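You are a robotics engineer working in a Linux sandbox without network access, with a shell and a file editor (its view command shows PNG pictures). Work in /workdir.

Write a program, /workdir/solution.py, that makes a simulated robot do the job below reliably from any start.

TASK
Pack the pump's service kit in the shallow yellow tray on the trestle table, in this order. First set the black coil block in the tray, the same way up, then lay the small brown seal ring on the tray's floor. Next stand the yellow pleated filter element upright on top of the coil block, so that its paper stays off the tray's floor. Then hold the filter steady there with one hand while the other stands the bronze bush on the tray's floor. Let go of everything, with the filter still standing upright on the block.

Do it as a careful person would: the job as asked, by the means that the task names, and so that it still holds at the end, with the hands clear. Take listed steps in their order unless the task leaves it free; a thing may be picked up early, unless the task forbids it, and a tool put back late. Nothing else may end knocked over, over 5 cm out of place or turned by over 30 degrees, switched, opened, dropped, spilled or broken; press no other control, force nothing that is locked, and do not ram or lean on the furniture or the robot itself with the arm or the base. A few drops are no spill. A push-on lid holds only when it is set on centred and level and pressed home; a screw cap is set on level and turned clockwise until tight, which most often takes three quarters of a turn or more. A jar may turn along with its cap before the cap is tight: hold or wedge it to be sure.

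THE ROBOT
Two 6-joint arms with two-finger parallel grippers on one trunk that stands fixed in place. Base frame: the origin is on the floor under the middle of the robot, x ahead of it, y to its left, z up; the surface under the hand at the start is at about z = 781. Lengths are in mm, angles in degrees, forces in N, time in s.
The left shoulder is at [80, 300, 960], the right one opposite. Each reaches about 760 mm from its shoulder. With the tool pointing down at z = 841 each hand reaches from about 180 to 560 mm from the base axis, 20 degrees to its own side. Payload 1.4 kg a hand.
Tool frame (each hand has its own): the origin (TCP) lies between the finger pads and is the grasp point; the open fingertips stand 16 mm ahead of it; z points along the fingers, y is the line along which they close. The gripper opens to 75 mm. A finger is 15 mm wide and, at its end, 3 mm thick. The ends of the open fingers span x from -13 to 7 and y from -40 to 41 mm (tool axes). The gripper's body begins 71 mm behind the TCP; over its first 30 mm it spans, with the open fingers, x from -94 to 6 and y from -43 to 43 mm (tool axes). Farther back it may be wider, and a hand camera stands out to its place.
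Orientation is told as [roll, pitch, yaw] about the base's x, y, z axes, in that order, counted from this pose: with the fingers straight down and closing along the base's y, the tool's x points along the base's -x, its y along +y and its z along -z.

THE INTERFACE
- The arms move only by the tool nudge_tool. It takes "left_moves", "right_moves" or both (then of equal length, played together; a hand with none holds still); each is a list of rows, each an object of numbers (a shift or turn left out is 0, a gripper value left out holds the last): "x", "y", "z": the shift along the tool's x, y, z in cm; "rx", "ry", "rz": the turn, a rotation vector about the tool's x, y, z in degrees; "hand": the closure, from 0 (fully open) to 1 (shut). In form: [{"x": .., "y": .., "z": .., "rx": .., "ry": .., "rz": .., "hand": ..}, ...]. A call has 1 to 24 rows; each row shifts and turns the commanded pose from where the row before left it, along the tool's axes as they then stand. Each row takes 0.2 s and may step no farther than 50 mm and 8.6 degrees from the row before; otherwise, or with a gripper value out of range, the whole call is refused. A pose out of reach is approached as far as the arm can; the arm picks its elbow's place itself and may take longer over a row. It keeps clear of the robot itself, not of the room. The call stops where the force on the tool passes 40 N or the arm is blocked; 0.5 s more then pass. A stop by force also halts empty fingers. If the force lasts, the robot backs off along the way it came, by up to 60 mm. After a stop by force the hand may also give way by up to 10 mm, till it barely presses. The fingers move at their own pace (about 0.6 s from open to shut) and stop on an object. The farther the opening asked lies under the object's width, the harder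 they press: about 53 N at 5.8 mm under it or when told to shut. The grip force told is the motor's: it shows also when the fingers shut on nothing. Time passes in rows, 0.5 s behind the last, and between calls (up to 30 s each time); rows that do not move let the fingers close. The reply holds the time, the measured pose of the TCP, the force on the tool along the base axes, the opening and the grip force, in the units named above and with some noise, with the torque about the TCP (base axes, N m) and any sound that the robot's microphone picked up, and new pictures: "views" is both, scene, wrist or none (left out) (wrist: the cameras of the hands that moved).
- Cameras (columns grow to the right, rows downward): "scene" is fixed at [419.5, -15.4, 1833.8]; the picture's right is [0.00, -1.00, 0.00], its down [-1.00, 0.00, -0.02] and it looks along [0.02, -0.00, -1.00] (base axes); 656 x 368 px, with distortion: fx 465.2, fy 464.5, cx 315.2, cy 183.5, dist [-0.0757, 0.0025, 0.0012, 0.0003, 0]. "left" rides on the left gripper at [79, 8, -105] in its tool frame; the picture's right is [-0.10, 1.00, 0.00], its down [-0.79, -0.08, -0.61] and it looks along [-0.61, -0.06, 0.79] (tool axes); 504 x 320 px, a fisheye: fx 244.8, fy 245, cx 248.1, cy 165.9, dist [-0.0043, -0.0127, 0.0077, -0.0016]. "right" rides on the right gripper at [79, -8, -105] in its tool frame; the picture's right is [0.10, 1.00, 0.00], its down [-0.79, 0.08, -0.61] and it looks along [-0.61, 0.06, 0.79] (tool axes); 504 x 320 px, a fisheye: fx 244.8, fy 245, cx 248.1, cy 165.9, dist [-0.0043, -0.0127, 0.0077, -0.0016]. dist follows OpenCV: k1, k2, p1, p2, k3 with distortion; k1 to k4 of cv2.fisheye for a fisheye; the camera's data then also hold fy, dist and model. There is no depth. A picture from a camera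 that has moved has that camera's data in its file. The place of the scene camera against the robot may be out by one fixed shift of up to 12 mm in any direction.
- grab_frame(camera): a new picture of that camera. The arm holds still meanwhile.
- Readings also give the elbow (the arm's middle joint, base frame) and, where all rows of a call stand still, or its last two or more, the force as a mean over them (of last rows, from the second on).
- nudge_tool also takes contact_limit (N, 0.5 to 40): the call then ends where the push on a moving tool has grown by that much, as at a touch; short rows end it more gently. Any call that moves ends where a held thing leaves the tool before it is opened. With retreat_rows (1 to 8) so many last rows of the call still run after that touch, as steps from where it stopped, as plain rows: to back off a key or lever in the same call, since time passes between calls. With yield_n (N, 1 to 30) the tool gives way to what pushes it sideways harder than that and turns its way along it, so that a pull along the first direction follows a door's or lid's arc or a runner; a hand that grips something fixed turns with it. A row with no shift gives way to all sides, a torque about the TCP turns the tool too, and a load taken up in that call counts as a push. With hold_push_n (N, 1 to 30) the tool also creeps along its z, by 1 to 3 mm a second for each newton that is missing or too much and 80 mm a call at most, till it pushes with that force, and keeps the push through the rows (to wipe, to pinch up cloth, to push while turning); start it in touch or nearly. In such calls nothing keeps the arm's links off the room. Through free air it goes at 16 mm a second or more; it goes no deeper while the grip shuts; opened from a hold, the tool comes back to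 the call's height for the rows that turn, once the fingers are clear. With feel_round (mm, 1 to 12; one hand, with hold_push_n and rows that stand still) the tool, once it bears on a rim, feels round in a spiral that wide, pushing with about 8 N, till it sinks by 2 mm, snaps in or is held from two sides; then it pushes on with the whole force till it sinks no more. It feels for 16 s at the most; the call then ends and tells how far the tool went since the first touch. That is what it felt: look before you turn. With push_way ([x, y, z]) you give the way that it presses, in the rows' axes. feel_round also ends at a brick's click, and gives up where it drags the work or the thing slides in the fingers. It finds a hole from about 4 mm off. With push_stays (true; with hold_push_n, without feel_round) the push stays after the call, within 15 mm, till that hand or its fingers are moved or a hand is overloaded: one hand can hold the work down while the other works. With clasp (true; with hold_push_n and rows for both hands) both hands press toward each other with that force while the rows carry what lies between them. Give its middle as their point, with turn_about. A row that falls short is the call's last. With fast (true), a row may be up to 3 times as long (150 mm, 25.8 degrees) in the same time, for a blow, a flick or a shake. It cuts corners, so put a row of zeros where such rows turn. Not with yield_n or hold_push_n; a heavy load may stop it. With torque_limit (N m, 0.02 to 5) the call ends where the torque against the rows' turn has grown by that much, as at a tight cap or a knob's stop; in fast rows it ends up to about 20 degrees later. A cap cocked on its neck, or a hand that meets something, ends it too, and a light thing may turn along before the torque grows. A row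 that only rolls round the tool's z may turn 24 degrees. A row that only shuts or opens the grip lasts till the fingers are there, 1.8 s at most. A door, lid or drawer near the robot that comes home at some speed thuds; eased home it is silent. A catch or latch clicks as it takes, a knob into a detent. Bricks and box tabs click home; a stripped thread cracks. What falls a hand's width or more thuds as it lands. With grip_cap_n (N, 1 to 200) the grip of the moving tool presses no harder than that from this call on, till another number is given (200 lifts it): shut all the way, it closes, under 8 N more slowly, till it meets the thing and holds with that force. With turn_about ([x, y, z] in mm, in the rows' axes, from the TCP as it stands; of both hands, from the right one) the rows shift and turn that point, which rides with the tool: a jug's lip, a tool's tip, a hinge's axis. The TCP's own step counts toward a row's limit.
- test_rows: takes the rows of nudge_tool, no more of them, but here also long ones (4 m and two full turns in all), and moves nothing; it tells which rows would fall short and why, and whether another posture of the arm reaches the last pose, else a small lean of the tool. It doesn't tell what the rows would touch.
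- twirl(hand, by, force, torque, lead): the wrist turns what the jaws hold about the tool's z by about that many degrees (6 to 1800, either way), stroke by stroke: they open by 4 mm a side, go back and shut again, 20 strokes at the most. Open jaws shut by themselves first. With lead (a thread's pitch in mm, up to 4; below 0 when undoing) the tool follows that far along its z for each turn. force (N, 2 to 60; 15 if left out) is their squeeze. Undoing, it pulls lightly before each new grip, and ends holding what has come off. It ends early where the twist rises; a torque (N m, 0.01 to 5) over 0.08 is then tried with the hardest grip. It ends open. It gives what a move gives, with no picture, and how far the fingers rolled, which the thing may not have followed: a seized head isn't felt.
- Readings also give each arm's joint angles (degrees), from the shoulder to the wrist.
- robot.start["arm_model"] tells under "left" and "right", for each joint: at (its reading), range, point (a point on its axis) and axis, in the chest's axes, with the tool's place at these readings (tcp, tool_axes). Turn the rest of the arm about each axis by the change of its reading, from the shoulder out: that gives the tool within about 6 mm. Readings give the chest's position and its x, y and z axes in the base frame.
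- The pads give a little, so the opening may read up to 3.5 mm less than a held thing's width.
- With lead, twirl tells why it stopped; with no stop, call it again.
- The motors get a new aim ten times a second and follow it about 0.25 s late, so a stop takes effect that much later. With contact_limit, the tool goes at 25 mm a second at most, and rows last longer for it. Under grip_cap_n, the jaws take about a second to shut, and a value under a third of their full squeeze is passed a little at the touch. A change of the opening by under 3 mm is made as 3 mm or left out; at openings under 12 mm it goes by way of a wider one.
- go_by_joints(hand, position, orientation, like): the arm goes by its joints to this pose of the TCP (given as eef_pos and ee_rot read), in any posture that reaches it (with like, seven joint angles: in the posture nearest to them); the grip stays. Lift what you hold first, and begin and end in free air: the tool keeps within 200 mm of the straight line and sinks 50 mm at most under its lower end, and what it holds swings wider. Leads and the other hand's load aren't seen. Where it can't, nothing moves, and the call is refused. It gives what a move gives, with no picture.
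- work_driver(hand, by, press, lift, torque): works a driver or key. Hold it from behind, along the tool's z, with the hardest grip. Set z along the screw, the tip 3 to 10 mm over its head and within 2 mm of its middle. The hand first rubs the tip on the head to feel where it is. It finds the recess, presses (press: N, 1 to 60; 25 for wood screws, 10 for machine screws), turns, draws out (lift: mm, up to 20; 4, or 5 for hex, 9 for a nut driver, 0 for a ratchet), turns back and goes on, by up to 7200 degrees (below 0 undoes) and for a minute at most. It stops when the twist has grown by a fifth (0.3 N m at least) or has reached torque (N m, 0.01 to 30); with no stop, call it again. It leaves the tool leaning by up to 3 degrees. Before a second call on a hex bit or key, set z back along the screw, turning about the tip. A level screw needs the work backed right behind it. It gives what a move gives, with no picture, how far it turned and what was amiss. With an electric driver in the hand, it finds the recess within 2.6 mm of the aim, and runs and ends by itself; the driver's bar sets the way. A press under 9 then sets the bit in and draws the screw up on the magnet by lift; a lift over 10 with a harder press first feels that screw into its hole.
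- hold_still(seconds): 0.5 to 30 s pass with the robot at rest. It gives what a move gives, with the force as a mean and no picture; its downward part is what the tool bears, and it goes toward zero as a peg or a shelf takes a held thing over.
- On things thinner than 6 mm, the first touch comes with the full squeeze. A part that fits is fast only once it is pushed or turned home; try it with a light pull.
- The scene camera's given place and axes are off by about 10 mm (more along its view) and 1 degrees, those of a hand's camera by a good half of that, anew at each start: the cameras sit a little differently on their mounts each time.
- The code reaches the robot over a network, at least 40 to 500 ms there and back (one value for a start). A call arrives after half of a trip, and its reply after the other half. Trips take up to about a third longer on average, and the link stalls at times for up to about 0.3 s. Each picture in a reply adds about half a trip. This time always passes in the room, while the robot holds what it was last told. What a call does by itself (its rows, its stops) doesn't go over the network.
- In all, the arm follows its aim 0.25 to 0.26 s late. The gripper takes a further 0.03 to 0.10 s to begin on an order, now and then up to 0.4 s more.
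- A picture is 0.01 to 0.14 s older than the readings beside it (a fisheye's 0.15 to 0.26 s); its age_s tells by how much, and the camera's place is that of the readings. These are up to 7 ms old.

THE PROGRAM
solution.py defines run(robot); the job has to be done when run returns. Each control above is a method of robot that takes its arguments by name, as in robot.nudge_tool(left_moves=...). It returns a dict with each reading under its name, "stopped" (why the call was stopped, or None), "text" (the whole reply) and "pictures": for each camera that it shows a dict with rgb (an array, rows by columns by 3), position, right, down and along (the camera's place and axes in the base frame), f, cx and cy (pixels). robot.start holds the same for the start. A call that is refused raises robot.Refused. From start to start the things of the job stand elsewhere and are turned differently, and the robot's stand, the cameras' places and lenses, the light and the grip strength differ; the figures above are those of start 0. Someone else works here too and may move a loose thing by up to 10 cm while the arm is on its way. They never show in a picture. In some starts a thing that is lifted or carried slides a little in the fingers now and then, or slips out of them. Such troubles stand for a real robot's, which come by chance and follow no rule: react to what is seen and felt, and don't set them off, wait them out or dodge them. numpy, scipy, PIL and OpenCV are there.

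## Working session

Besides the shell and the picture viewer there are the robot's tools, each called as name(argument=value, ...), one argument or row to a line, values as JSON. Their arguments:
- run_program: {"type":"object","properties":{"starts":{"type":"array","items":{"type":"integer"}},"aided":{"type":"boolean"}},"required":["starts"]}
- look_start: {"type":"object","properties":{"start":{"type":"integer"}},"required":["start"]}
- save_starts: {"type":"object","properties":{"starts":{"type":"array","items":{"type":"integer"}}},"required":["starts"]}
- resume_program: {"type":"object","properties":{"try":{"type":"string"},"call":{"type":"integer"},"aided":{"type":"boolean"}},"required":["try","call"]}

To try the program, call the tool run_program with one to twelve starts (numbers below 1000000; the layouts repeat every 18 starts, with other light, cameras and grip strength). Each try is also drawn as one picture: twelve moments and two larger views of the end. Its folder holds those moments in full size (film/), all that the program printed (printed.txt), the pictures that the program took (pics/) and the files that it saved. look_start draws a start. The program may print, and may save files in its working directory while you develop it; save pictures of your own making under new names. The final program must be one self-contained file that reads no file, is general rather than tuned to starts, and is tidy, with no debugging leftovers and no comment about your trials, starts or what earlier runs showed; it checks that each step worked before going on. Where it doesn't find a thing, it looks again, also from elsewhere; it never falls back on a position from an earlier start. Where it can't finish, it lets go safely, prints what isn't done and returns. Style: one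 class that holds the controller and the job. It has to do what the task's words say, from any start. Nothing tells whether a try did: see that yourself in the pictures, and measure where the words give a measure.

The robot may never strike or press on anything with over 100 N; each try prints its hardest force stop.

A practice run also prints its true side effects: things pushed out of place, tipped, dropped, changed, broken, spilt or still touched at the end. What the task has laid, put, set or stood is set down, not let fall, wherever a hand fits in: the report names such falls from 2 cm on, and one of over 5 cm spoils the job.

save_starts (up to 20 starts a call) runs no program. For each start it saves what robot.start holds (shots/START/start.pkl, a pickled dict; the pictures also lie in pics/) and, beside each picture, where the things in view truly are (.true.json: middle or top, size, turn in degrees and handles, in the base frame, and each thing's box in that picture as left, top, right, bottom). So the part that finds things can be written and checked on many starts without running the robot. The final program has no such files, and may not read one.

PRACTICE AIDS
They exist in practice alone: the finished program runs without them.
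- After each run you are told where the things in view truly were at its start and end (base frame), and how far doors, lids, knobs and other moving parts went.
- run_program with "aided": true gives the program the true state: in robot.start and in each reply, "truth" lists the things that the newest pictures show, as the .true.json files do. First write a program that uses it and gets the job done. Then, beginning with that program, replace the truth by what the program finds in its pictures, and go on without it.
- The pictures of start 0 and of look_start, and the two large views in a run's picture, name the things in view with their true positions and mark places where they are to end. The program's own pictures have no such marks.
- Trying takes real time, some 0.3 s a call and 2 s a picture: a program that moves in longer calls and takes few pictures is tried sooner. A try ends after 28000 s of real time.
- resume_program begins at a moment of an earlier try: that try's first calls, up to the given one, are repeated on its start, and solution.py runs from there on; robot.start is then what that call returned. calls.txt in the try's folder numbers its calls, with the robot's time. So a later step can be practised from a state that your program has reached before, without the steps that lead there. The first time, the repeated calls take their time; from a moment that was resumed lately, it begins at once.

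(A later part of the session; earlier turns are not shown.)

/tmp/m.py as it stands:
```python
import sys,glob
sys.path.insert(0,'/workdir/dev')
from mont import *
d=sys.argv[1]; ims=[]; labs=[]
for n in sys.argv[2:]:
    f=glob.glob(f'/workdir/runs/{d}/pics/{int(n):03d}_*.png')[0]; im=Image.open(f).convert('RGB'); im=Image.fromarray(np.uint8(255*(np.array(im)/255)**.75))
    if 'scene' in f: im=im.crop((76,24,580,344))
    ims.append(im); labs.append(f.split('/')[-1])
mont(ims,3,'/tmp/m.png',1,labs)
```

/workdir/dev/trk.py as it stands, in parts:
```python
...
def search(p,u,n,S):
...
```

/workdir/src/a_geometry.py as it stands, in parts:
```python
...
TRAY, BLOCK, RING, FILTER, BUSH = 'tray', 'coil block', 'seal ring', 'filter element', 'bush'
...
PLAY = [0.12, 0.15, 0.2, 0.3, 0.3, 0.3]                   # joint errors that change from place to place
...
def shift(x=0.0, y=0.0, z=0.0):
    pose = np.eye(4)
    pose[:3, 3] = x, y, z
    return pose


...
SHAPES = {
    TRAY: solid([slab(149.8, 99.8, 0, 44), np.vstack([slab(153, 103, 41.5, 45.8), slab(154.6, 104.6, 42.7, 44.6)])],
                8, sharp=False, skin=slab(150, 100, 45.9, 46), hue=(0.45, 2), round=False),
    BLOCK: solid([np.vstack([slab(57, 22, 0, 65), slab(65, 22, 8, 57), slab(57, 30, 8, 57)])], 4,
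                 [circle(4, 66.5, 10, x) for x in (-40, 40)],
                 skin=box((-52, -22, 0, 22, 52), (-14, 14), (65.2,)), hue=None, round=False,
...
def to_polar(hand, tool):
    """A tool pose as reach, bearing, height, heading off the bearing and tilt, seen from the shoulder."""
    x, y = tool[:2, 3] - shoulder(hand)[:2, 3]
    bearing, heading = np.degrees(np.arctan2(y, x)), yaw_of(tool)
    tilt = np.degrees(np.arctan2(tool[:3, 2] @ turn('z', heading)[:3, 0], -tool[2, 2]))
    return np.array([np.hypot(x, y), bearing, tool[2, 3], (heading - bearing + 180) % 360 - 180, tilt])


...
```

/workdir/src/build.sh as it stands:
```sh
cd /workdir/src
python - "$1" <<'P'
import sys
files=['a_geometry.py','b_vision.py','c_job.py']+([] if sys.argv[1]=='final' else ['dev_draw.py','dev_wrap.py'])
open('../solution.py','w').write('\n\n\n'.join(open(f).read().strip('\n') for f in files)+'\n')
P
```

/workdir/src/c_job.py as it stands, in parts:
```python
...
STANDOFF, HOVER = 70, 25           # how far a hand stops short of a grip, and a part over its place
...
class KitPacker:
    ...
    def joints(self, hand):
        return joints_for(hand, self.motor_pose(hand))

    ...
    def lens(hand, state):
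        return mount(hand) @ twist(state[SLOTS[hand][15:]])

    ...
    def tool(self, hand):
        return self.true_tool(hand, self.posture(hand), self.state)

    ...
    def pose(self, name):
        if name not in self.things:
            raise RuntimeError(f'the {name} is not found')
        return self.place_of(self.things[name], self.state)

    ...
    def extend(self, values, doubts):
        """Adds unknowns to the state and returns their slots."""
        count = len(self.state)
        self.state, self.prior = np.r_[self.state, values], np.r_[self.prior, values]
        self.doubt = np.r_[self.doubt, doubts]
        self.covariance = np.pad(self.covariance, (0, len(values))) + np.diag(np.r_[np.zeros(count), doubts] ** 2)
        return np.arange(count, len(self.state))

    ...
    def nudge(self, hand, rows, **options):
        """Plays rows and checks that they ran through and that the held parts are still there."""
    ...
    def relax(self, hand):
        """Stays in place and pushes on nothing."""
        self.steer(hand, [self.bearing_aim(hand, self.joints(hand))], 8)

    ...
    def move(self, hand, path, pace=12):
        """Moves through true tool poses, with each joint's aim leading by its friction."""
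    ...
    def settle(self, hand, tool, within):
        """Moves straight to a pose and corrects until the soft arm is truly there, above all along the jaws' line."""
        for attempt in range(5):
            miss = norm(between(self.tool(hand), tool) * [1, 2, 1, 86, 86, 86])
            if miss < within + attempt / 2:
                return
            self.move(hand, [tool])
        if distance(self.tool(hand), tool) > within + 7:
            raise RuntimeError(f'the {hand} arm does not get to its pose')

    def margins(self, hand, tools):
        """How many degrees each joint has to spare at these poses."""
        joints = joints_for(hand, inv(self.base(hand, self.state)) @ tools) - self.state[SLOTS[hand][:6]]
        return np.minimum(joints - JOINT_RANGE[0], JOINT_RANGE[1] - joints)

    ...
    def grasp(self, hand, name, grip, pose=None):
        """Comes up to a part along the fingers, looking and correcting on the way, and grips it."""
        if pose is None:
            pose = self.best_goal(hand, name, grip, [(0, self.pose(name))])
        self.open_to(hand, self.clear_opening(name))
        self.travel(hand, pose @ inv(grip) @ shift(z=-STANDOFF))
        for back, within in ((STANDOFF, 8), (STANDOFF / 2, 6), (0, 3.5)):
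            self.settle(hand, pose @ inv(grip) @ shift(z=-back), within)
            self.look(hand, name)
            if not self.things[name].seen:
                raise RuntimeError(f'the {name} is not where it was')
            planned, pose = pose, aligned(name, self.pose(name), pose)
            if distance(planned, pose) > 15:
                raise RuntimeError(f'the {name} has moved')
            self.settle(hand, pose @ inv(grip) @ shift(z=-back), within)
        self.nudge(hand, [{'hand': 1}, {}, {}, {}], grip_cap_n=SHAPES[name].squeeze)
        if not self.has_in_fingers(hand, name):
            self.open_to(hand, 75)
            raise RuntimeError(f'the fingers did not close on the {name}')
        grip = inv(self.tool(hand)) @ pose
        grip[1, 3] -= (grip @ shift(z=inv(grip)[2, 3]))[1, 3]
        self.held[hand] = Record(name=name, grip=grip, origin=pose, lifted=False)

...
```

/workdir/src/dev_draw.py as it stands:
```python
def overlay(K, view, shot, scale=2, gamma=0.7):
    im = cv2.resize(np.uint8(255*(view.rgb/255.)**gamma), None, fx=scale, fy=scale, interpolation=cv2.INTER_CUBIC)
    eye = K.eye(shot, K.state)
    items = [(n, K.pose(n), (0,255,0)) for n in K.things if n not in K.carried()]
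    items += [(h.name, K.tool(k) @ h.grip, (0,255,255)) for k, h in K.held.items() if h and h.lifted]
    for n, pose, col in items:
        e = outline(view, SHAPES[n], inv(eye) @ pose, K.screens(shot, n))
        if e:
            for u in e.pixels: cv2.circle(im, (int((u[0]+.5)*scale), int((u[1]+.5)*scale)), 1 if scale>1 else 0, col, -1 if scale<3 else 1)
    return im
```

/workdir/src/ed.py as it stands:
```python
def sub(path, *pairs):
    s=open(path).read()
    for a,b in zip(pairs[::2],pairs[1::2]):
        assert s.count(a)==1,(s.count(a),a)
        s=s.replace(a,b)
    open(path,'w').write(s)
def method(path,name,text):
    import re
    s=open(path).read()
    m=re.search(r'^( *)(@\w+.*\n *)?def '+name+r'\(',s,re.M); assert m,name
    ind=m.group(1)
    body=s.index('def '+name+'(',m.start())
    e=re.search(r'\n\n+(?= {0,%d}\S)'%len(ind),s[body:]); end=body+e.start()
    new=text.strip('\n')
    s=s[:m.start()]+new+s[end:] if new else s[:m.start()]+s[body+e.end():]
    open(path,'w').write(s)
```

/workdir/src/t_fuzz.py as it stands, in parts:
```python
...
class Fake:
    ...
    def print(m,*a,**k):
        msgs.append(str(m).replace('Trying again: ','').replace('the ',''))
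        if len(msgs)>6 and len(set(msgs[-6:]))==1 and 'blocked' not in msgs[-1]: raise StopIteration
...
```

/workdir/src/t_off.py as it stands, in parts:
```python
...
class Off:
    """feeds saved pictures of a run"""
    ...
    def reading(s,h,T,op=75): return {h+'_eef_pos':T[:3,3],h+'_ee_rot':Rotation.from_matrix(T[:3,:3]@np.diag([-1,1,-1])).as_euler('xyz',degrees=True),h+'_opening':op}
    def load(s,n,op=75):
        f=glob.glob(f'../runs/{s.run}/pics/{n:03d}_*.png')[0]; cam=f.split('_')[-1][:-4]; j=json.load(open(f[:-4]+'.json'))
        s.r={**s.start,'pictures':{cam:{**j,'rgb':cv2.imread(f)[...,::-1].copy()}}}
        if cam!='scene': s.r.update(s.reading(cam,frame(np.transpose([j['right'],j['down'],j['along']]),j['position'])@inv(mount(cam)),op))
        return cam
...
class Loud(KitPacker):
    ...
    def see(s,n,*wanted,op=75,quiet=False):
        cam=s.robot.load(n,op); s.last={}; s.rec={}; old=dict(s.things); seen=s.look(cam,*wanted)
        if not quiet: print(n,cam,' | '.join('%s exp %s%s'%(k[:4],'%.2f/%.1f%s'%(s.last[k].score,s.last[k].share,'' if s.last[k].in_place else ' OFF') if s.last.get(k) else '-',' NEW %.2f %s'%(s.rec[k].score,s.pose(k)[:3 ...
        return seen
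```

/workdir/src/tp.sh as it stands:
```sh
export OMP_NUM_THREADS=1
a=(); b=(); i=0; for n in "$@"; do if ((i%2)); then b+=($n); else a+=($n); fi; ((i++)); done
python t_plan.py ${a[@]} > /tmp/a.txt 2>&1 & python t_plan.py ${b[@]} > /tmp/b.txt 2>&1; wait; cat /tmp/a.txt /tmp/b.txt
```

```bash
cd /workdir/runs; tail -n 3 /tmp/fa.txt /tmp/fb.txt | cut -c1-60; grep -c OK /tmp/fa.txt /tmp/fb.txt; ls 011_start312/pics | grep png | tr '\n' ' '; echo; ls 011_start312/film; awk '{printf "%s:%s:%s ",$1,$2,substr($4,1,1)}' 011_start312/calls.txt
```

```text
==> /tmp/fa.txt <==
moved seal ring [481. 130.] 62 OK   ['blocked.', 'blocked.']
moved seal ring [375. 184.] 64 OK   ['coil block has left fi
moved bush [581.  10.] 66 OK   ['seal ring has left fingers.

==> /tmp/fb.txt <==
moved seal ring [413. 208.] 63 OK   ['blocked.', 'seal ring 
moved tray [ 518. -142.] 65 OK   ['blocked.', 'blocked.', 'c
moved filter element [732. 102.] 67 OK   ['seal ring has lef
/tmp/fa.txt:29
/tmp/fb.txt:30
000_left.png 000_right.png 000_scene.png 007_scene.png 011_left.png 015_left.png 018_left.png 025_right.png 027_right.png 031_right.png 036_scene.png 040_right.png 044_right.png 046_right.png 051_right.png 055_right.png 059_right.png 061_scene.png 062_right.png 064_right.png 073_right.png 076_scene.png 080_left.png 082_left.png 084_left.png 089_scene.png 091_left.png 094_left.png 096_left.png 098_left.png 103_left.png 107_left.png 109_scene.png 110_left.png 112_left.png 121_left.png 126_scene.png 130_left.png 133_left.png 136_left.png 139_left.png 143_left.png 147_scene.png 148_left.png 151_left.png 161_left.png 165_scene.png 170_right.png 172_right.png 174_right.png 180_left.png 182_left.png 185_left.png 188_left.png 191_left.png 194_left.png 196_scene.png 197_left.png 199_left.png 207_left.png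 215_right.png 220_scene.png 
00_0s.png
01_20s.png
02_44s.png
03_100s.png
04_130s.png
05_155s.png
06_181s.png
07_219s.png
08_260s.png
09_317s.png
10_393s.png
11_437s.png
1:2.2:n 2:5.5:n 3:7.7:n 4:11.0:n 5:11.1:g 6:15.7:n 7:19.5:n 8:19.7:g 9:24.6:n 10:26.0:n 11:26.1:g 12:31.2:n 13:31.3:g 14:36.0:n 15:37.4:n 16:38.9:n 17:43.5:n 18:43.6:g 19:47.6:n 20:47.8:g 21:53.4:n 22:54.8:n 23:54.9:g 24:61.3:n 25:62.5:n 26:64.0:n 27:64.1:g 28:99.6:n 29:100.6:n 30:100.7:g 31:104.4:n 32:105.8:n 33:105.9:g 34:108.9:n 35:109.0:g 36:111.7:n 37:113.2:n 38:114.6:n 39:114.7:g 40:117.5:n 41:121.2:n 42:121.3:g 43:125.3:n 44:129.8:n 45:129.9:g 46:132.6:n 47:132.7:g 48:133.4:g 49:135.9:n 50:136.0:g 51:138.8:n 52:140.2:n 53:141.6:n 54:143.3:n 55:145.1:n 56:147.8:n 57:147.9:g 58:151.4:n 59:155.1:n 60:155.2:g 61:162.0:n 62:165.2:n 63:165.4:g 64:169.1:n 65:169.2:g 66:172.2:n 67:172.3:g 68:174.8:n 69:177.7:n 70:181.4:n 71:181.5:g 72:188.9:n 73:189.0:g 74:192.8:n 75:192.9:g 76:196.1:n 77:196.2:g 78:199.1:n 79:199.2:g 80:202.1:n 81:204.9:n 82:207.1:n 83:207.2:g 84:210.8:n 85:216.0:n 86:216.2:g 87:218.9:n 88:219.0:g 89:220.2:g 90:222.5:n 91:222.6:g 92:225.6:n 93:226.8:n 94:228.0:n 95:229.3:n 96:230.7:n 97:232.1:n 98:234.7:n 99:234.8:g 100:238.8:n 101:244.3:n 102:246.2:n 103:246.3:g 104:250.4:n 105:255.9:n 106:257.2:n 107:257.3:g 108:260.1:n 109:260.2:g 110:263.0:n 111:264.6:n 112:264.7:g 113:267.4:n 114:269.6:n 115:269.8:g 116:273.5:n 117:276.3:n 118:276.4:g 119:279.3:n 120:284.8:n 121:286.2:n 122:286.3:g 123:287.9:g 124:290.0:n 125:291.6:n 126:291.8:g 127:294.0:n 128:295.6:n 129:299.1:n 130:300.5:n 131:301.9:n 132:303.2:n 133:304.6:n 134:307.2:n 135:307.4:g 136:313.9:n 137:315.9:n 138:317.3:n 139:317.5:g 140:333.9:n 141:337.1:n 142:339.2:n 143:339.3:g 144:343.1:n 145:343.2:g 146:347.9:n 147:348.1:g 148:354.1:n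 149:355.3:n 150:358.3:n 151:362.8:n 152:362.9:g 153:366.2:n 154:366.3:g 155:369.5:n 156:371.0:n 157:371.1:g 158:374.9:n 159:375.0:g 160:379.3:n 161:382.1:n 162:382.3:g 163:385.1:n 164:389.3:n 165:389.5:g 166:393.0:n 167:393.1:g 168:394.3:g 169:396.9:n 170:397.1:g 171:399.9:n 172:402.2:n 173:403.6:n 174:405.0:n 175:406.3:n 176:407.7:n 177:410.4:n 178:410.5:g 179:415.0:n 180:420.5:n 181:422.3:n 182:424.6:n 183:426.0:n 184:428.6:n 185:428.7:g 186:432.0:n 187:435.3:n 188:437.2:n 189:437.3:g 
```

View /workdir/runs/011_start312/film.png

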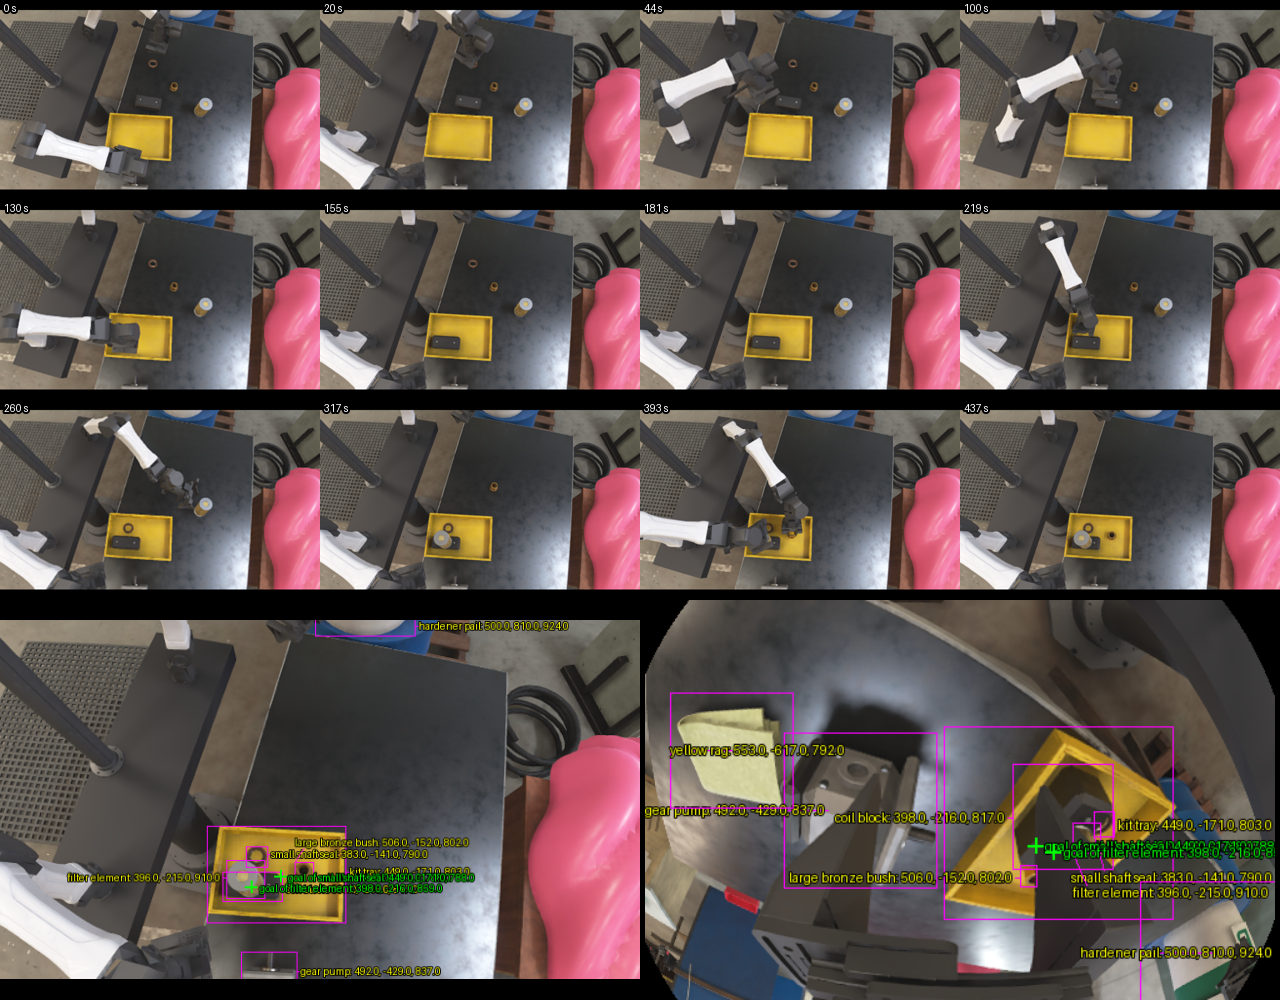

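```bash
cd /workdir/runs; python /tmp/m.py 011_start312 80 82 84 89 96 98; cd ../src; export OMP_NUM_THREADS=1; cat > /tmp/o312.py <<'E'
exec(open('t_off.py').read())
K=Loud(Off('011_start312'))
K.see(7,*SHAPES,quiet=True)
for n in (11,15,18,25,27,31,36): K.see(n,quiet=True)
K.things.pop(BLOCK); K.see(76,*SHAPES,quiet=True)
for n in (80,82,84,91,94,96,98):
    K.see(n,RING,op=67,quiet=True); T=K.tool('left'); print(n,'polar',to_polar('left',T),'tip z',(T@shift(6.5,0,16))[2,3].round(1),'ring',K.pose(RING)[:3,3],'joints',K.joints('left'),'margins',K.margins('left',T))
E
python /tmp/o312.py; cd ../runs; for r in 008_start5*; do awk '/GRASP (left|right) seal/{p=1} /gripped/{if(p)print; p=0} p' $r/out.txt | grep -E "miss|rows|gripped" | grep -B4 -E "grip_cap" | cut -c1-110; echo; done | head -70
```

```text
80 polar [333.1  -6.8 977.9  -0.1  20. ] tip z 960.6 ring [419.  256.7 781.1] joints [ -6.4   3.1 101.7  52.6   3.2  -5.6] margins [123.6  78.4  59.7  27.2  76.9 106.4]
82 polar [334.9  -7.  864.1  -0.3  19.4] tip z 846.9 ring [419.1 256.9 781. ] joints [ -6.9  10.1 120.8  27.1   2.7  -5.6] margins [123.1  85.4  40.6  52.7  77.4 106.5]
84 polar [343.2  -6.8 827.9  -0.3  19.1] tip z 810.7 ring [419.2 257.3 781. ] joints [ -6.7  16.2 122.6  19.5   2.8  -5.6] margins [123.3  91.5  39.   60.3  77.3 106.5]
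91 polar [317.4  -6.9 977.8  -0.3  29.8] tip z 960.7 ring [419.3 257.3 781. ] joints [ -6.6  -9.1 115.7  40.8   3.   -5.6] margins [123.4  66.1  45.8  38.8  77.1 106.5]
94 polar [318.2  -6.7 859.5  -0.4  30. ] tip z 842.4 ring [419.4 257.4 780.9] joints [ -6.4  -0.6 136.7  11.2   3.   -5.5] margins [123.6  74.7  24.8  68.5  77.1 106.5]
96 polar [337.6  -6.7 825.1  -0.3  29.2] tip z 808.0 ring [419.5 257.6 780.9] joints [ -6.4   9.1 135.6   3.5   3.1  -5.7] margins [123.6  84.4  26.1  76.2  77.  106.4]
98 polar [354.8  -6.7 799.8  -0.3  29. ] tip z 782.7 ring [419.6 257.7 780.8] joints [ -6.4  16.8 133.2  -1.7   3.1  -5.7] margins [123.6  92.1  28.5  78.6  76.9 106.4]
    #74 t231 l 6 rows [473.9 133.7 835.2] F [-0.8  0.7  1.4] op 67.0 0.0  
         miss [-0.2  0.4 -1.9] [-0.   0.1 -0.3]
    #76 t236 l 6 rows [485.8 129.4 805.1] F [-6.1  2.8  1.4] op 67.0 0.0  
         miss [0.7 0.8 0.6] [-0.3 -0.2  0.1]
    #78 t242 l 4 rows [487.9 127.7 804.6] F [-3.9  1.9  1.3] op 42.2 8.9 {'grip_cap_n': 10} 
--
    #107 t314 r 7 rows [468.4  -7.  838.8] F [-0.   0.3  1.9] op 67.0 0.1  
         miss [1.  0.6 1.9] [ 0.2 -0.1  0.1]
    #109 t319 r 7 rows [471.6  -5.8 799.9] F [-6.4 -3.7  1.3] op 67.0 0.1  
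         miss [-1.3 -1.4 -2.1] [-0.1  0.   0.3]
    #111 t325 r 4 rows [472.9  -5.1 800.4] F [-1.4 -0.7  1.6] op 43.7 5.2 {'grip_cap_n': 10} 

    #76 t213 r 6 rows [378.7  78.9 829.4] F [-4.4 -4.6  0.3] op 67.0 0.2  
         miss [-2.2 -1.6 -3.8] [-0.   0.8 -0. ]
    #78 t216 r 6 rows [389.3  91.3 802.2] F [-3.1 -3.4  1.8] op 67.0 0.2  
         miss [0.8 1.3 1.7] [-0.  -0.7 -0. ]
    #80 t221 r 4 rows [389.6  91.2 801.7] F [-3.5 -3.9  1.5] op 40.3 8.4 {'grip_cap_n': 10} 

    #88 t217 l 7 rows [462.1 241.4 823.9] F [-0.9  0.5  1.6] op 66.9 0.1  
         miss [-1.1  0.8 -1.6] [-0.1  0.2 -0.2]
    #90 t221 l 6 rows [474.9 238.3 792.4] F [-6.   0.7  1.3] op 66.9 0.0  
         miss [-0.6 -0.9 -0. ] [-0.   0.2  0.1]
    #92 t225 l 4 rows [478.2 237.5 792.5] F [-3.4  0.5  1.4] op 43.5 5.6 {'grip_cap_n': 10} 
--
    #120 t285 r 7 rows [473.8  -2.2 831.9] F [-4.2 -3.8  0.3] op 66.9 0.2  
         miss [-0.2 -0.9 -3.2] [0.1 0.3 0.1]
    #122 t289 r 6 rows [483.2   6.  801.3] F [-6.2 -5.3  1.1] op 66.9 0.0  
         miss [-0.1 -0.4 -1.2] [ 0.2  0.1 -0. ]
    #124 t294 r 4 rows [484.8   7.1 801.2] F [-2.8 -2.4  1.2] op 43.2 5.3 {'grip_cap_n': 10} 

    #76 t221 l 6 rows [541.1 168.6 831.2] F [-6.8  1.3  0.1] op 67.0 0.1  
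         miss [-1.2 -0.1 -3.1] [-0.   0.6  0. ]
    #78 t225 l 6 rows [553.2 165.7 800.5] F [-7.2  1.7  1.2] op 67.0 0.0  
         miss [-0.7  0.3 -1.1] [ 0.1 -0.1 -0. ]
    #80 t230 l 4 rows [553.9 166.1 800.4] F [-5.4  1.2  1.1] op 40.6 8.3 {'grip_cap_n': 10} 
--
    #107 t290 r 6 rows [374.4 -31.6 833.2] F [-1.4 -0.2  1.9] op 67.0 0.1  
         miss [ 0.6 -0.1 -0.4] [-0.  -0.4  0.3]
    #109 t294 r 6 rows [380.4 -27.8 799.2] F [-1.4 -1.1  1.5] op 67.0 0.1  
         miss [1.8 0.  0.1] [ 0.  -0.1 -0.1]
    #111 t298 r 4 rows [380.5 -27.6 797.7] F [-1.9 -1.   1.4] op 42.9 6.0 {'grip_cap_n': 10} 
```

View /tmp/m.png

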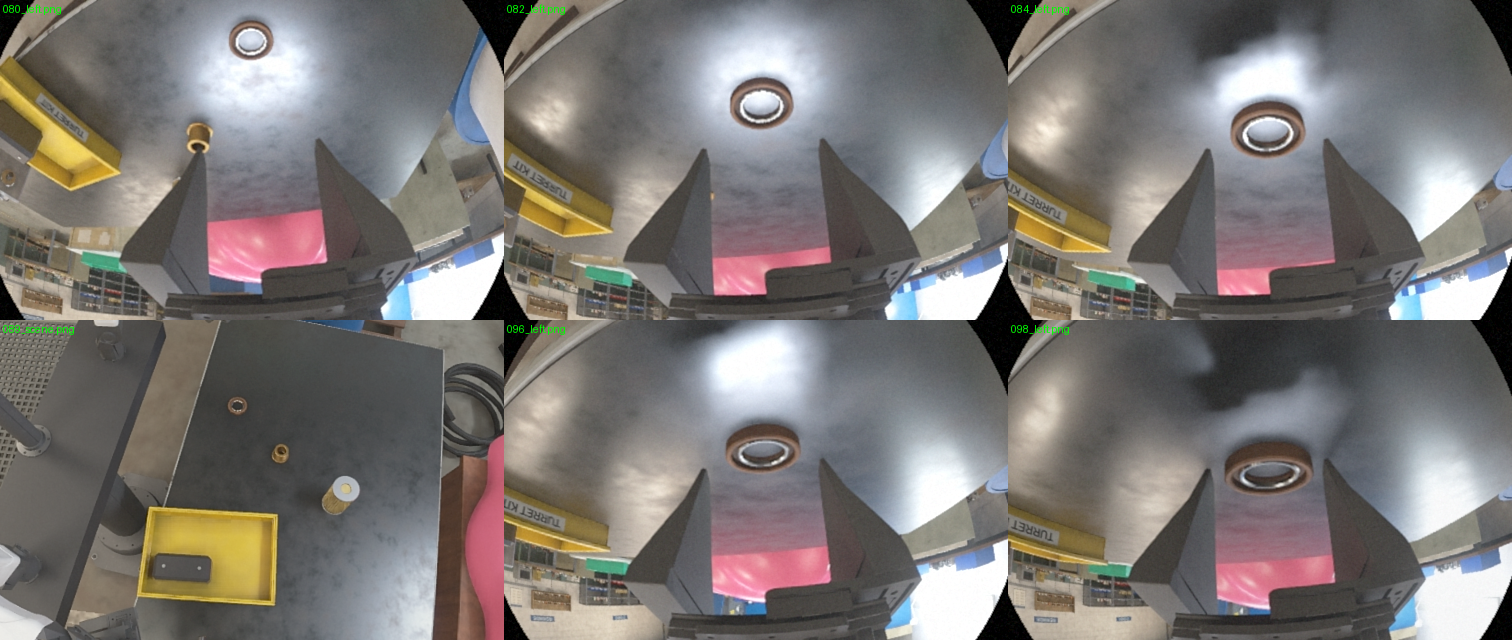

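```bash
cd /workdir/src; export OMP_NUM_THREADS=1; cat > /tmp/o112.py <<'E'
exec(open('t_off.py').read())
K=Loud(Off('009_start112'))
K.see(7,*SHAPES,quiet=True)
for n in (11,13,17,24,26,29,34): K.see(n,quiet=True)
K.things.pop(BLOCK); K.see(73,*SHAPES,quiet=True)
for n in (77,79,81,88,102,104,106,109):
    K.robot.load(n,67); K.reading.update(K.robot.r); before=K.tool('left')
    K.play['left']=K.extend(np.zeros(6),PLAY) if n in (77,79,102,104) else K.play['left']
    K.see(n,RING,op=67,quiet=True); T=K.tool('left'); f=K.rec.get(RING)
    R=K.lens('left',K.state)@f.pose if f else None
    print(n,'polar',to_polar('left',T),'tip z before %.1f after %.1f'%((before@shift(6.5,0,16))[2,3],(T@shift(6.5,0,16))[2,3]),'tips in ring frame by fit',[(inv(R)@shift(6.5,y,16))[2,3].round(1) for y in (-34,34)] if f else None,'tcp off ring',(inv(T)@K.pose(RING)@shift(z=7))[:3,3],'rot',np.degrees(np.arcsin(T[2,1])).round(1))
E
python /tmp/o112.py; cd ../runs; python - <<'E'
import glob,re,numpy as np
# in the aided logs: upward force when the fingers are about to shut on the ring, and number of moves in the last stage
for f in sorted(glob.glob('00[78]_*/out.txt')):
    L=open(f).read().split('\n'); row=[]
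    for i,l in enumerate(L):
        if "'grip_cap_n': 10}" in l:
            prev=[m for m in L[max(0,i-14):i] if ' rows ' in m]
            fz=[float(re.search(r'F \[([^\]]*)\]',m).group(1).split()[2]) for m in prev[-3:]]
            row.append(str(fz))
    print(f[:11],' '.join(row))
E
```

```text
77 polar [356.7  -8.7 971.1   0.1  19.3] tip z before 953.5 after 953.9 tips in ring frame by fit [np.float64(172.5), np.float64(172.5)] tcp off ring [ 33.3   0.2 182.6] rot -0.1
79 polar [357.4  -8.8 863.2   0.2  19.4] tip z before 846.2 after 846.0 tips in ring frame by fit [np.float64(65.3), np.float64(65.2)] tcp off ring [-2.2  0.3 80.7] rot -0.1
81 polar [368.2  -8.7 828.1   0.4  19.5] tip z before 810.9 after 810.9 tips in ring frame by fit [np.float64(30.6), np.float64(30.8)] tcp off ring [-3.8 -1.  44.1] rot 0.2
88 polar [377.5  -8.8 799.4   0.2  18.8] tip z before 782.4 after 782.2 tips in ring frame by fit [np.float64(1.7), np.float64(1.9)] tcp off ring [-4.9  0.2 14. ] rot 0.2
102 polar [368.9  -8.9 976.8  -0.4   9.7] tip z before 959.6 after 960.0 tips in ring frame by fit [np.float64(179.0), np.float64(179.6)] tcp off ring [ 14.7  -0.8 189.2] rot 0.5
104 polar [375.2  -8.9 870.2  -0.   10. ] tip z before 853.5 after 853.3 tips in ring frame by fit [np.float64(72.5), np.float64(72.7)] tcp off ring [ 3.7  0.5 83. ] rot 0.1
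106 polar [377.   -8.9 832.6   0.3   9.6] tip z before 815.8 after 815.8 tips in ring frame by fit [np.float64(34.9), np.float64(34.9)] tcp off ring [-1.3  0.5 45.7] rot 0.1
109 polar [383.1  -8.7 799.1   0.3   9.6] tip z before 782.2 after 782.2 tips in ring frame by fit [np.float64(1.3), np.float64(1.4)] tcp off ring [-0.8 -0.4 11.6] rot 0.1
007_start18 [2.4, 1.5, 2.1] [0.0, 0.3, -0.3]
007_start19 [2.5, 0.3, 1.4]
007_start21 [-0.1, -0.5, 1.3] [2.4, 0.0, 0.9]
007_start23 [2.1, 0.3, 0.3]
007_start24 [2.0, 5.1, 5.2]
007_start26 [2.0, 2.4, 4.0] [0.7, 0.5, 1.1]
007_start27 [1.6, 1.9, 2.0] [2.1, 0.9, 0.6]
007_start28 [0.8, -2.8, 1.5]
007_start29 [2.1, 1.1, 0.6]
007_start30 [-1.3, 1.8, 1.8] [2.2, 0.3, 0.6]
007_start32 [1.8, 1.9, 3.6] [1.8, 0.5, 1.1]
007_start34 [2.2, 1.7, 2.0]
008_start38 [1.7, 1.7, 1.9] [1.6, 1.8, 1.7]
008_start39 [2.2, -0.0, 0.7] [1.7, 0.2, 0.5]
008_start40 [2.1, 1.1, 1.7]
008_start43 [1.9, 1.9, 2.9] [1.9, 0.4, 0.7]
008_start47 [1.7, 1.4, 4.7] [2.1, -0.3, 0.2]
008_start49 [1.9, 2.1, 1.8] [1.4, 0.6, 0.6]
008_start51 [1.8, 1.4, 1.4] [-1.1, 1.9, 1.3]
008_start53 [2.0, 0.3, 1.8]
008_start54 [1.8, 1.6, 1.3] [2.0, 0.3, 1.1]
008_start56 [2.0, 0.1, 1.2] [1.7, 1.9, 1.5]
008_start60 [2.5, 2.2, 1.5]
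008_start62 [2.0, 2.5, 2.7] [1.3, 1.4, 0.3]
```

```bash
cd /workdir/src; export OMP_NUM_THREADS=1; PYTHONPATH=$PYTHONPATH:. python - <<'E'
from ed import *
sub('c_job.py',
'''(STANDOFF / 2, 6), (0, 3.5)):''','''(STANDOFF / 2, 6), (10, 3.5)):''',
'''        self.nudge(hand, [{'hand': 1}, {}, {}, {}], grip_cap_n''','''        self.settle(hand, pose @ inv(grip), 3.5)
        self.relax(hand)
        self.nudge(hand, [{'hand': 1}, {}, {}, {}], grip_cap_n''',
'''                return
            self.move(hand, [tool])
''','''                return
            self.move(hand, [tool], pace=1.5 * within)
''')
E
bash tp.sh 3 14 | cut -c1-260; bash build.sh
```

```text
3 L:coil r419 h-17 t38 > r565 h45 [-57.  34.] | L:seal r549 h0 t30 > r438 h0 RELAY | R:seal r526 h0 t20 > r457 h-90 [ -0. -40.] | L:filt r559 h0 t38 > r562 h0 [-58.  36.] | R:filt r429 h14 t50L:bush r695 h0 t55 > r678 h-15 [90. 14.] |  > r429 h14 [-59.  38.] |
[65s] 14 R:coil r474 h-72 t20 > r465 h-10 [ 64. -37.] | L:seal r289 h-45 t30 > r570 h-30 [-0. 40.] | L:filt r634 h0 t60 > r673 h0 [ 61. -39.] | L:bush r635 h-15 t44R:filt r462 h29 t30 > r537 h-45 [-95.  14.] |  > r462 h29 [ 60. -38.] | The kit is packed.
[72s] 
```

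run_program(
  starts=[312,112,212,111,219,107,102,218],
  aided=true,
)

```text
start 312: the program ran to its end; ended at 442 s after 196 calls; force stops 0; side effects: none; picture: runs/012_start312/film.png
truly, at the start (base frame, mm): coil block middle [454.0, 3.0, 813.0], turned -177.0 degrees; kit tray middle [449.0, -171.0, 803.0], turned -171.0 degrees; small shaft seal middle [422.0, 249.0, 786.0], turned -11.0 degrees; filter element middle [723.0, 29.0, 841.0], turned -84.0 degrees; large bronze bush middle [565.0, 130.0, 798.0], turned 9.0 degrees; gear pump middle [492.0, -429.0, 837.0], turned -80.0 degrees; yellow rag middle [553.0, -617.0, 792.0], its own corners [[471.0, -565.0, 784.0], [470.0, -577.0, 789.0], [457.0, -587.0, 791.0], [475.0, -563.0, 801.0]], 28% lying open
truly, at the end (base frame, mm): coil block middle [397.0, -217.0, 817.0], turned -171.0 degrees; kit tray middle [449.0, -171.0, 803.0], turned -171.0 degrees; small shaft seal middle [383.0, -140.0, 790.0], turned -90.0 degrees; filter element middle [400.0, -223.0, 910.0], turned -150.0 degrees; large bronze bush middle [506.0, -148.0, 802.0], turned -47.0 degrees; gear pump middle [492.0, -429.0, 837.0], turned -80.0 degrees; yellow rag middle [553.0, -617.0, 792.0], its own corners [[471.0, -565.0, 784.0], [470.0, -577.0, 789.0], [457.0, -587.0, 791.0], [475.0, -563.0, 801.0]], 28% lying open; hardener pail middle [500.0, 810.0, 924.0], turned -60.0 degrees
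The kit is packed.

start 112: the program ran to its end; ended at 422 s after 183 calls; force stops 0; side effects: none; picture: runs/012_start112/film.png
truly, at the start (base frame, mm): coil block middle [415.0, 100.0, 813.0], turned -153.0 degrees; kit tray middle [470.0, -112.0, 803.0], turned 9.0 degrees; small shaft seal middle [446.0, 238.0, 786.0], turned -56.0 degrees; filter element middle [648.0, 89.0, 841.0], turned -64.0 degrees; large bronze bush middle [685.0, 241.0, 798.0], turned -58.0 degrees; gear pump middle [492.0, -379.0, 837.0], turned -80.0 degrees; yellow rag middle [553.0, -567.0, 792.0], its own corners [[471.0, -515.0, 784.0], [470.0, -527.0, 789.0], [457.0, -537.0, 791.0], [475.0, -513.0, 801.0]], 28% lying open
truly, at the end (base frame, mm): coil block middle [416.0, -159.0, 817.0], turned -171.0 degrees; kit tray middle [470.0, -112.0, 803.0], turned 9.0 degrees; small shaft seal middle [404.0, -81.0, 790.0], turned -124.0 degrees; filter element middle [418.0, -162.0, 910.0], turned -97.0 degrees; large bronze bush middle [529.0, -86.0, 802.0], turned -123.0 degrees; gear pump middle [492.0, -379.0, 837.0], turned -80.0 degrees; yellow rag middle [553.0, -567.0, 792.0], its own corners [[471.0, -515.0, 784.0], [470.0, -527.0, 789.0], [457.0, -537.0, 791.0], [475.0, -513.0, 801.0]], 28% lying open
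The kit is packed.

start 212: the program ran to its end; ended at 455 s after 191 calls; force stops 0; side effects: none; picture: runs/012_start212/film.png
truly, at the start (base frame, mm): coil block middle [355.0, 72.0, 813.0], turned 159.0 degrees; kit tray middle [450.0, -164.0, 803.0], turned -178.0 degrees; small shaft seal middle [346.0, 235.0, 786.0], turned 47.0 degrees; filter element middle [657.0, 86.0, 841.0], turned 25.0 degrees; large bronze bush middle [614.0, -19.0, 798.0], turned -77.0 degrees; gear pump middle [492.0, -429.0, 837.0], turned -80.0 degrees; yellow rag middle [553.0, -617.0, 792.0], its own corners [[471.0, -565.0, 784.0], [470.0, -577.0, 789.0], [457.0, -587.0, 791.0], [475.0, -563.0, 801.0]], 28% lying open
truly, at the end (base frame, mm): coil block middle [389.0, -204.0, 817.0], turned -177.0 degrees; kit tray middle [450.0, -164.0, 803.0], turned -178.0 degrees; small shaft seal middle [388.0, -126.0, 790.0], turned -9.0 degrees; filter element middle [385.0, -203.0, 910.0], turned -14.0 degrees; large bronze bush middle [507.0, -145.0, 802.0], turned -118.0 degrees; gear pump middle [492.0, -429.0, 837.0], turned -80.0 degrees; yellow rag middle [553.0, -617.0, 792.0], its own corners [[471.0, -565.0, 784.0], [470.0, -577.0, 789.0], [457.0, -587.0, 791.0], [475.0, -563.0, 801.0]], 28% lying open; hardener pail middle [500.0, 810.0, 924.0], turned -60.0 degrees; pail lid middle [500.0, 810.0, 1075.0], turned -60.0 degrees
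The kit is packed.

start 111: the program ran to its end; ended at 575 s after 237 calls; force stops 0; side effects: g bush is still touched; picture: runs/012_start111/film.png
truly, at the start (base frame, mm): coil block middle [424.0, 92.0, 813.0], turned -47.0 degrees; kit tray middle [504.0, -148.0, 803.0], turned 179.0 degrees; small shaft seal middle [615.0, 296.0, 786.0], turned 94.0 degrees; filter element middle [577.0, 87.0, 841.0], turned 165.0 degrees; large bronze bush middle [762.0, 222.0, 798.0], turned 13.0 degrees; gear pump middle [542.0, -379.0, 837.0], turned -80.0 degrees; yellow rag middle [603.0, -567.0, 792.0], its own corners [[521.0, -515.0, 784.0], [520.0, -527.0, 789.0], [507.0, -537.0, 791.0], [525.0, -513.0, 801.0]], 28% lying open
truly, at the end (base frame, mm): coil block middle [447.0, -111.0, 817.0], turned -1.0 degrees; kit tray middle [505.0, -147.0, 803.0], turned 179.0 degrees; small shaft seal middle [501.0, -186.0, 790.0], turned -43.0 degrees; filter element middle [446.0, -112.0, 910.0], turned 145.0 degrees; large bronze bush middle [761.0, 219.0, 828.0], turned 7.0 degrees; gear pump middle [542.0, -379.0, 837.0], turned -80.0 degrees; yellow rag middle [603.0, -567.0, 792.0], its own corners [[521.0, -515.0, 784.0], [520.0, -527.0, 789.0], [507.0, -537.0, 791.0], [525.0, -513.0, 801.0]], 28% lying open
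Trying again: the bush has left the fingers.
Trying again: the left hand cannot have the bush there.
Trying again: the left hand cannot have the bush there.
Trying again: the left hand cannot have the bush there.
Trying again: the left hand cannot have the bush there.
Trying again: the left hand cannot have the bush there.
Trying again: the left hand cannot have the bush there.
Trying again: the left hand cannot have the bush there.
Trying again: the left hand cannot have the bush there.
Trying again: the left hand cannot have the bush there.
Trying again: the left hand cannot have the bush there.
Trying again: the left hand cannot have the bush there.
Trying again: the left hand cannot have the bush there.
Trying again: the left hand cannot have the bush there.
Trying again: the left hand cannot have the bush there.
Trying again: the left hand cannot have the bush there.
Trying again: the left hand cannot have the bush there.
Trying again: the left hand cannot have the bush there.
Trying again: the left hand cannot have the bush there.
Trying again: the left hand cannot have the bush there.
Trying again: the left hand cannot have the bush there.
Trying again: the left hand cannot have the bush there.
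Trying again: the left hand cannot have the bush there.
Trying again: the left hand cannot have the bush there.
Trying again: the left hand cannot have the bush there.
Trying again: the left hand cannot have the bush there.
The hands are not clear: the left hand cannot have the bush there.
Not done: the bush is not stood in the tray with the filter held.

start 219: the program ran to its end; ended at 795 s after 321 calls; force stops 0; side effects: none; picture: runs/012_start219/film.png
truly, at the start (base frame, mm): coil block middle [424.0, 92.0, 813.0], turned -47.0 degrees; kit tray middle [504.0, -148.0, 803.0], turned 179.0 degrees; small shaft seal middle [615.0, 296.0, 786.0], turned 94.0 degrees; filter element middle [577.0, 87.0, 841.0], turned 165.0 degrees; large bronze bush middle [762.0, 222.0, 798.0], turned 13.0 degrees; gear pump middle [542.0, -379.0, 837.0], turned -80.0 degrees; yellow rag middle [603.0, -567.0, 792.0], its own corners [[521.0, -515.0, 784.0], [520.0, -527.0, 789.0], [507.0, -537.0, 791.0], [525.0, -513.0, 801.0]], 28% lying open
truly, at the end (base frame, mm): coil block middle [436.0, -101.0, 817.0], turned 9.0 degrees; kit tray middle [504.0, -148.0, 803.0], turned 179.0 degrees; small shaft seal middle [503.0, -187.0, 790.0], turned -42.0 degrees; filter element middle [439.0, -102.0, 910.0], turned 143.0 degrees; large bronze bush middle [590.0, -165.0, 802.0], turned -54.0 degrees; gear pump middle [542.0, -379.0, 837.0], turned -80.0 degrees; yellow rag middle [603.0, -567.0, 792.0], its own corners [[521.0, -515.0, 784.0], [520.0, -527.0, 789.0], [507.0, -537.0, 791.0], [525.0, -513.0, 801.0]], 28% lying open
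The kit is packed.

start 107: the program ran to its end; ended at 572 s after 246 calls; force stops 0; side effects: none; picture: runs/012_start107/film.png
truly, at the start (base frame, mm): coil block middle [439.0, -16.0, 813.0], turned -58.0 degrees; kit tray middle [510.0, -220.0, 803.0], turned 178.0 degrees; small shaft seal middle [383.0, 179.0, 786.0], turned -16.0 degrees; filter element middle [559.0, 66.0, 841.0], turned -129.0 degrees; large bronze bush middle [692.0, 142.0, 798.0], turned -63.0 degrees; gear pump middle [492.0, -429.0, 837.0], turned -80.0 degrees; yellow rag middle [553.0, -617.0, 792.0], its own corners [[471.0, -565.0, 784.0], [470.0, -577.0, 789.0], [457.0, -587.0, 791.0], [475.0, -563.0, 801.0]], 28% lying open
truly, at the end (base frame, mm): coil block middle [569.0, -260.0, 817.0], turned 179.0 degrees; kit tray middle [510.0, -220.0, 803.0], turned 178.0 degrees; small shaft seal middle [542.0, -166.0, 790.0], turned -57.0 degrees; filter element middle [573.0, -260.0, 910.0], turned -161.0 degrees; large bronze bush middle [451.0, -198.0, 802.0], turned -114.0 degrees; gear pump middle [492.0, -429.0, 837.0], turned -80.0 degrees; yellow rag middle [553.0, -617.0, 792.0], its own corners [[471.0, -565.0, 784.0], [470.0, -577.0, 789.0], [457.0, -587.0, 791.0], [475.0, -563.0, 801.0]], 28% lying open; hardener pail middle [500.0, 810.0, 924.0], turned -60.0 degrees
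Trying again: the seal ring has moved.
Trying again: the bush has moved.
The kit is packed.

start 102: the program ran to its end; ended at 645 s after 254 calls; force stops 0; side effects: g bush is still touched; picture: runs/012_start102/film.png
truly, at the start (base frame, mm): coil block middle [375.0, 126.0, 813.0], turned -158.0 degrees; kit tray middle [545.0, -157.0, 803.0], turned -25.0 degrees; small shaft seal middle [508.0, 184.0, 786.0], turned 156.0 degrees; filter element middle [705.0, 75.0, 841.0], turned 166.0 degrees; large bronze bush middle [575.0, 54.0, 798.0], turned -78.0 degrees; gear pump middle [492.0, -429.0, 837.0], turned -80.0 degrees; yellow rag middle [553.0, -617.0, 792.0], its own corners [[471.0, -565.0, 784.0], [470.0, -577.0, 789.0], [457.0, -587.0, 791.0], [475.0, -563.0, 801.0]], 28% lying open
truly, at the end (base frame, mm): coil block middle [585.0, -217.0, 817.0], turned 155.0 degrees; kit tray middle [545.0, -157.0, 803.0], turned -25.0 degrees; small shaft seal middle [564.0, -120.0, 790.0], turned 158.0 degrees; filter element middle [580.0, -216.0, 910.0], turned 110.0 degrees; large bronze bush middle [325.0, 405.0, 963.0], turned -77.0 degrees; gear pump middle [492.0, -429.0, 837.0], turned -80.0 degrees; yellow rag middle [553.0, -617.0, 792.0], its own corners [[471.0, -565.0, 784.0], [470.0, -577.0, 789.0], [457.0, -587.0, 791.0], [475.0, -563.0, 801.0]], 28% lying open; hardener pail middle [500.0, 810.0, 924.0], turned -60.0 degrees
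Trying again: stopped in row 1 (left hand): the held thing left the tool; the commanded pose is now the measured one.
Trying again: no hand can take the bush to its place.
Trying again: no hand can take the bush to its place.
Trying again: no hand can take the bush to its place.
The kit is packed.

start 218: the program ran to its end; ended at 603 s after 269 calls; force stops 0; side effects: none; picture: runs/012_start218/film.png
truly, at the start (base frame, mm): coil block middle [368.0, 21.0, 813.0], turned -95.0 degrees; kit tray middle [417.0, -252.0, 803.0], turned 0.0 degrees; small shaft seal middle [488.0, 124.0, 786.0], turned -17.0 degrees; filter element middle [537.0, 24.0, 841.0], turned 170.0 degrees; large bronze bush middle [669.0, 107.0, 798.0], turned -128.0 degrees; gear pump middle [492.0, -479.0, 837.0], turned -80.0 degrees; yellow rag middle [553.0, -667.0, 792.0], its own corners [[471.0, -615.0, 784.0], [470.0, -627.0, 789.0], [457.0, -637.0, 791.0], [475.0, -613.0, 801.0]], 28% lying open
truly, at the end (base frame, mm): coil block middle [479.0, -290.0, 817.0], turned 180.0 degrees; kit tray middle [417.0, -252.0, 803.0], turned 0.0 degrees; small shaft seal middle [414.0, -213.0, 790.0], turned -43.0 degrees; filter element middle [484.0, -285.0, 910.0], turned 137.0 degrees; large bronze bush middle [361.0, -231.0, 802.0], turned -180.0 degrees; gear pump middle [492.0, -479.0, 837.0], turned -80.0 degrees; yellow rag middle [553.0, -667.0, 792.0], its own corners [[471.0, -615.0, 784.0], [470.0, -627.0, 789.0], [457.0, -637.0, 791.0], [475.0, -613.0, 801.0]], 28% lying open; hardener pail middle [500.0, 760.0, 924.0], turned -60.0 degrees; pail lid middle [500.0, 760.0, 1075.0], turned -60.0 degrees
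Trying again: the bush has left the fingers.
The kit is packed.
```

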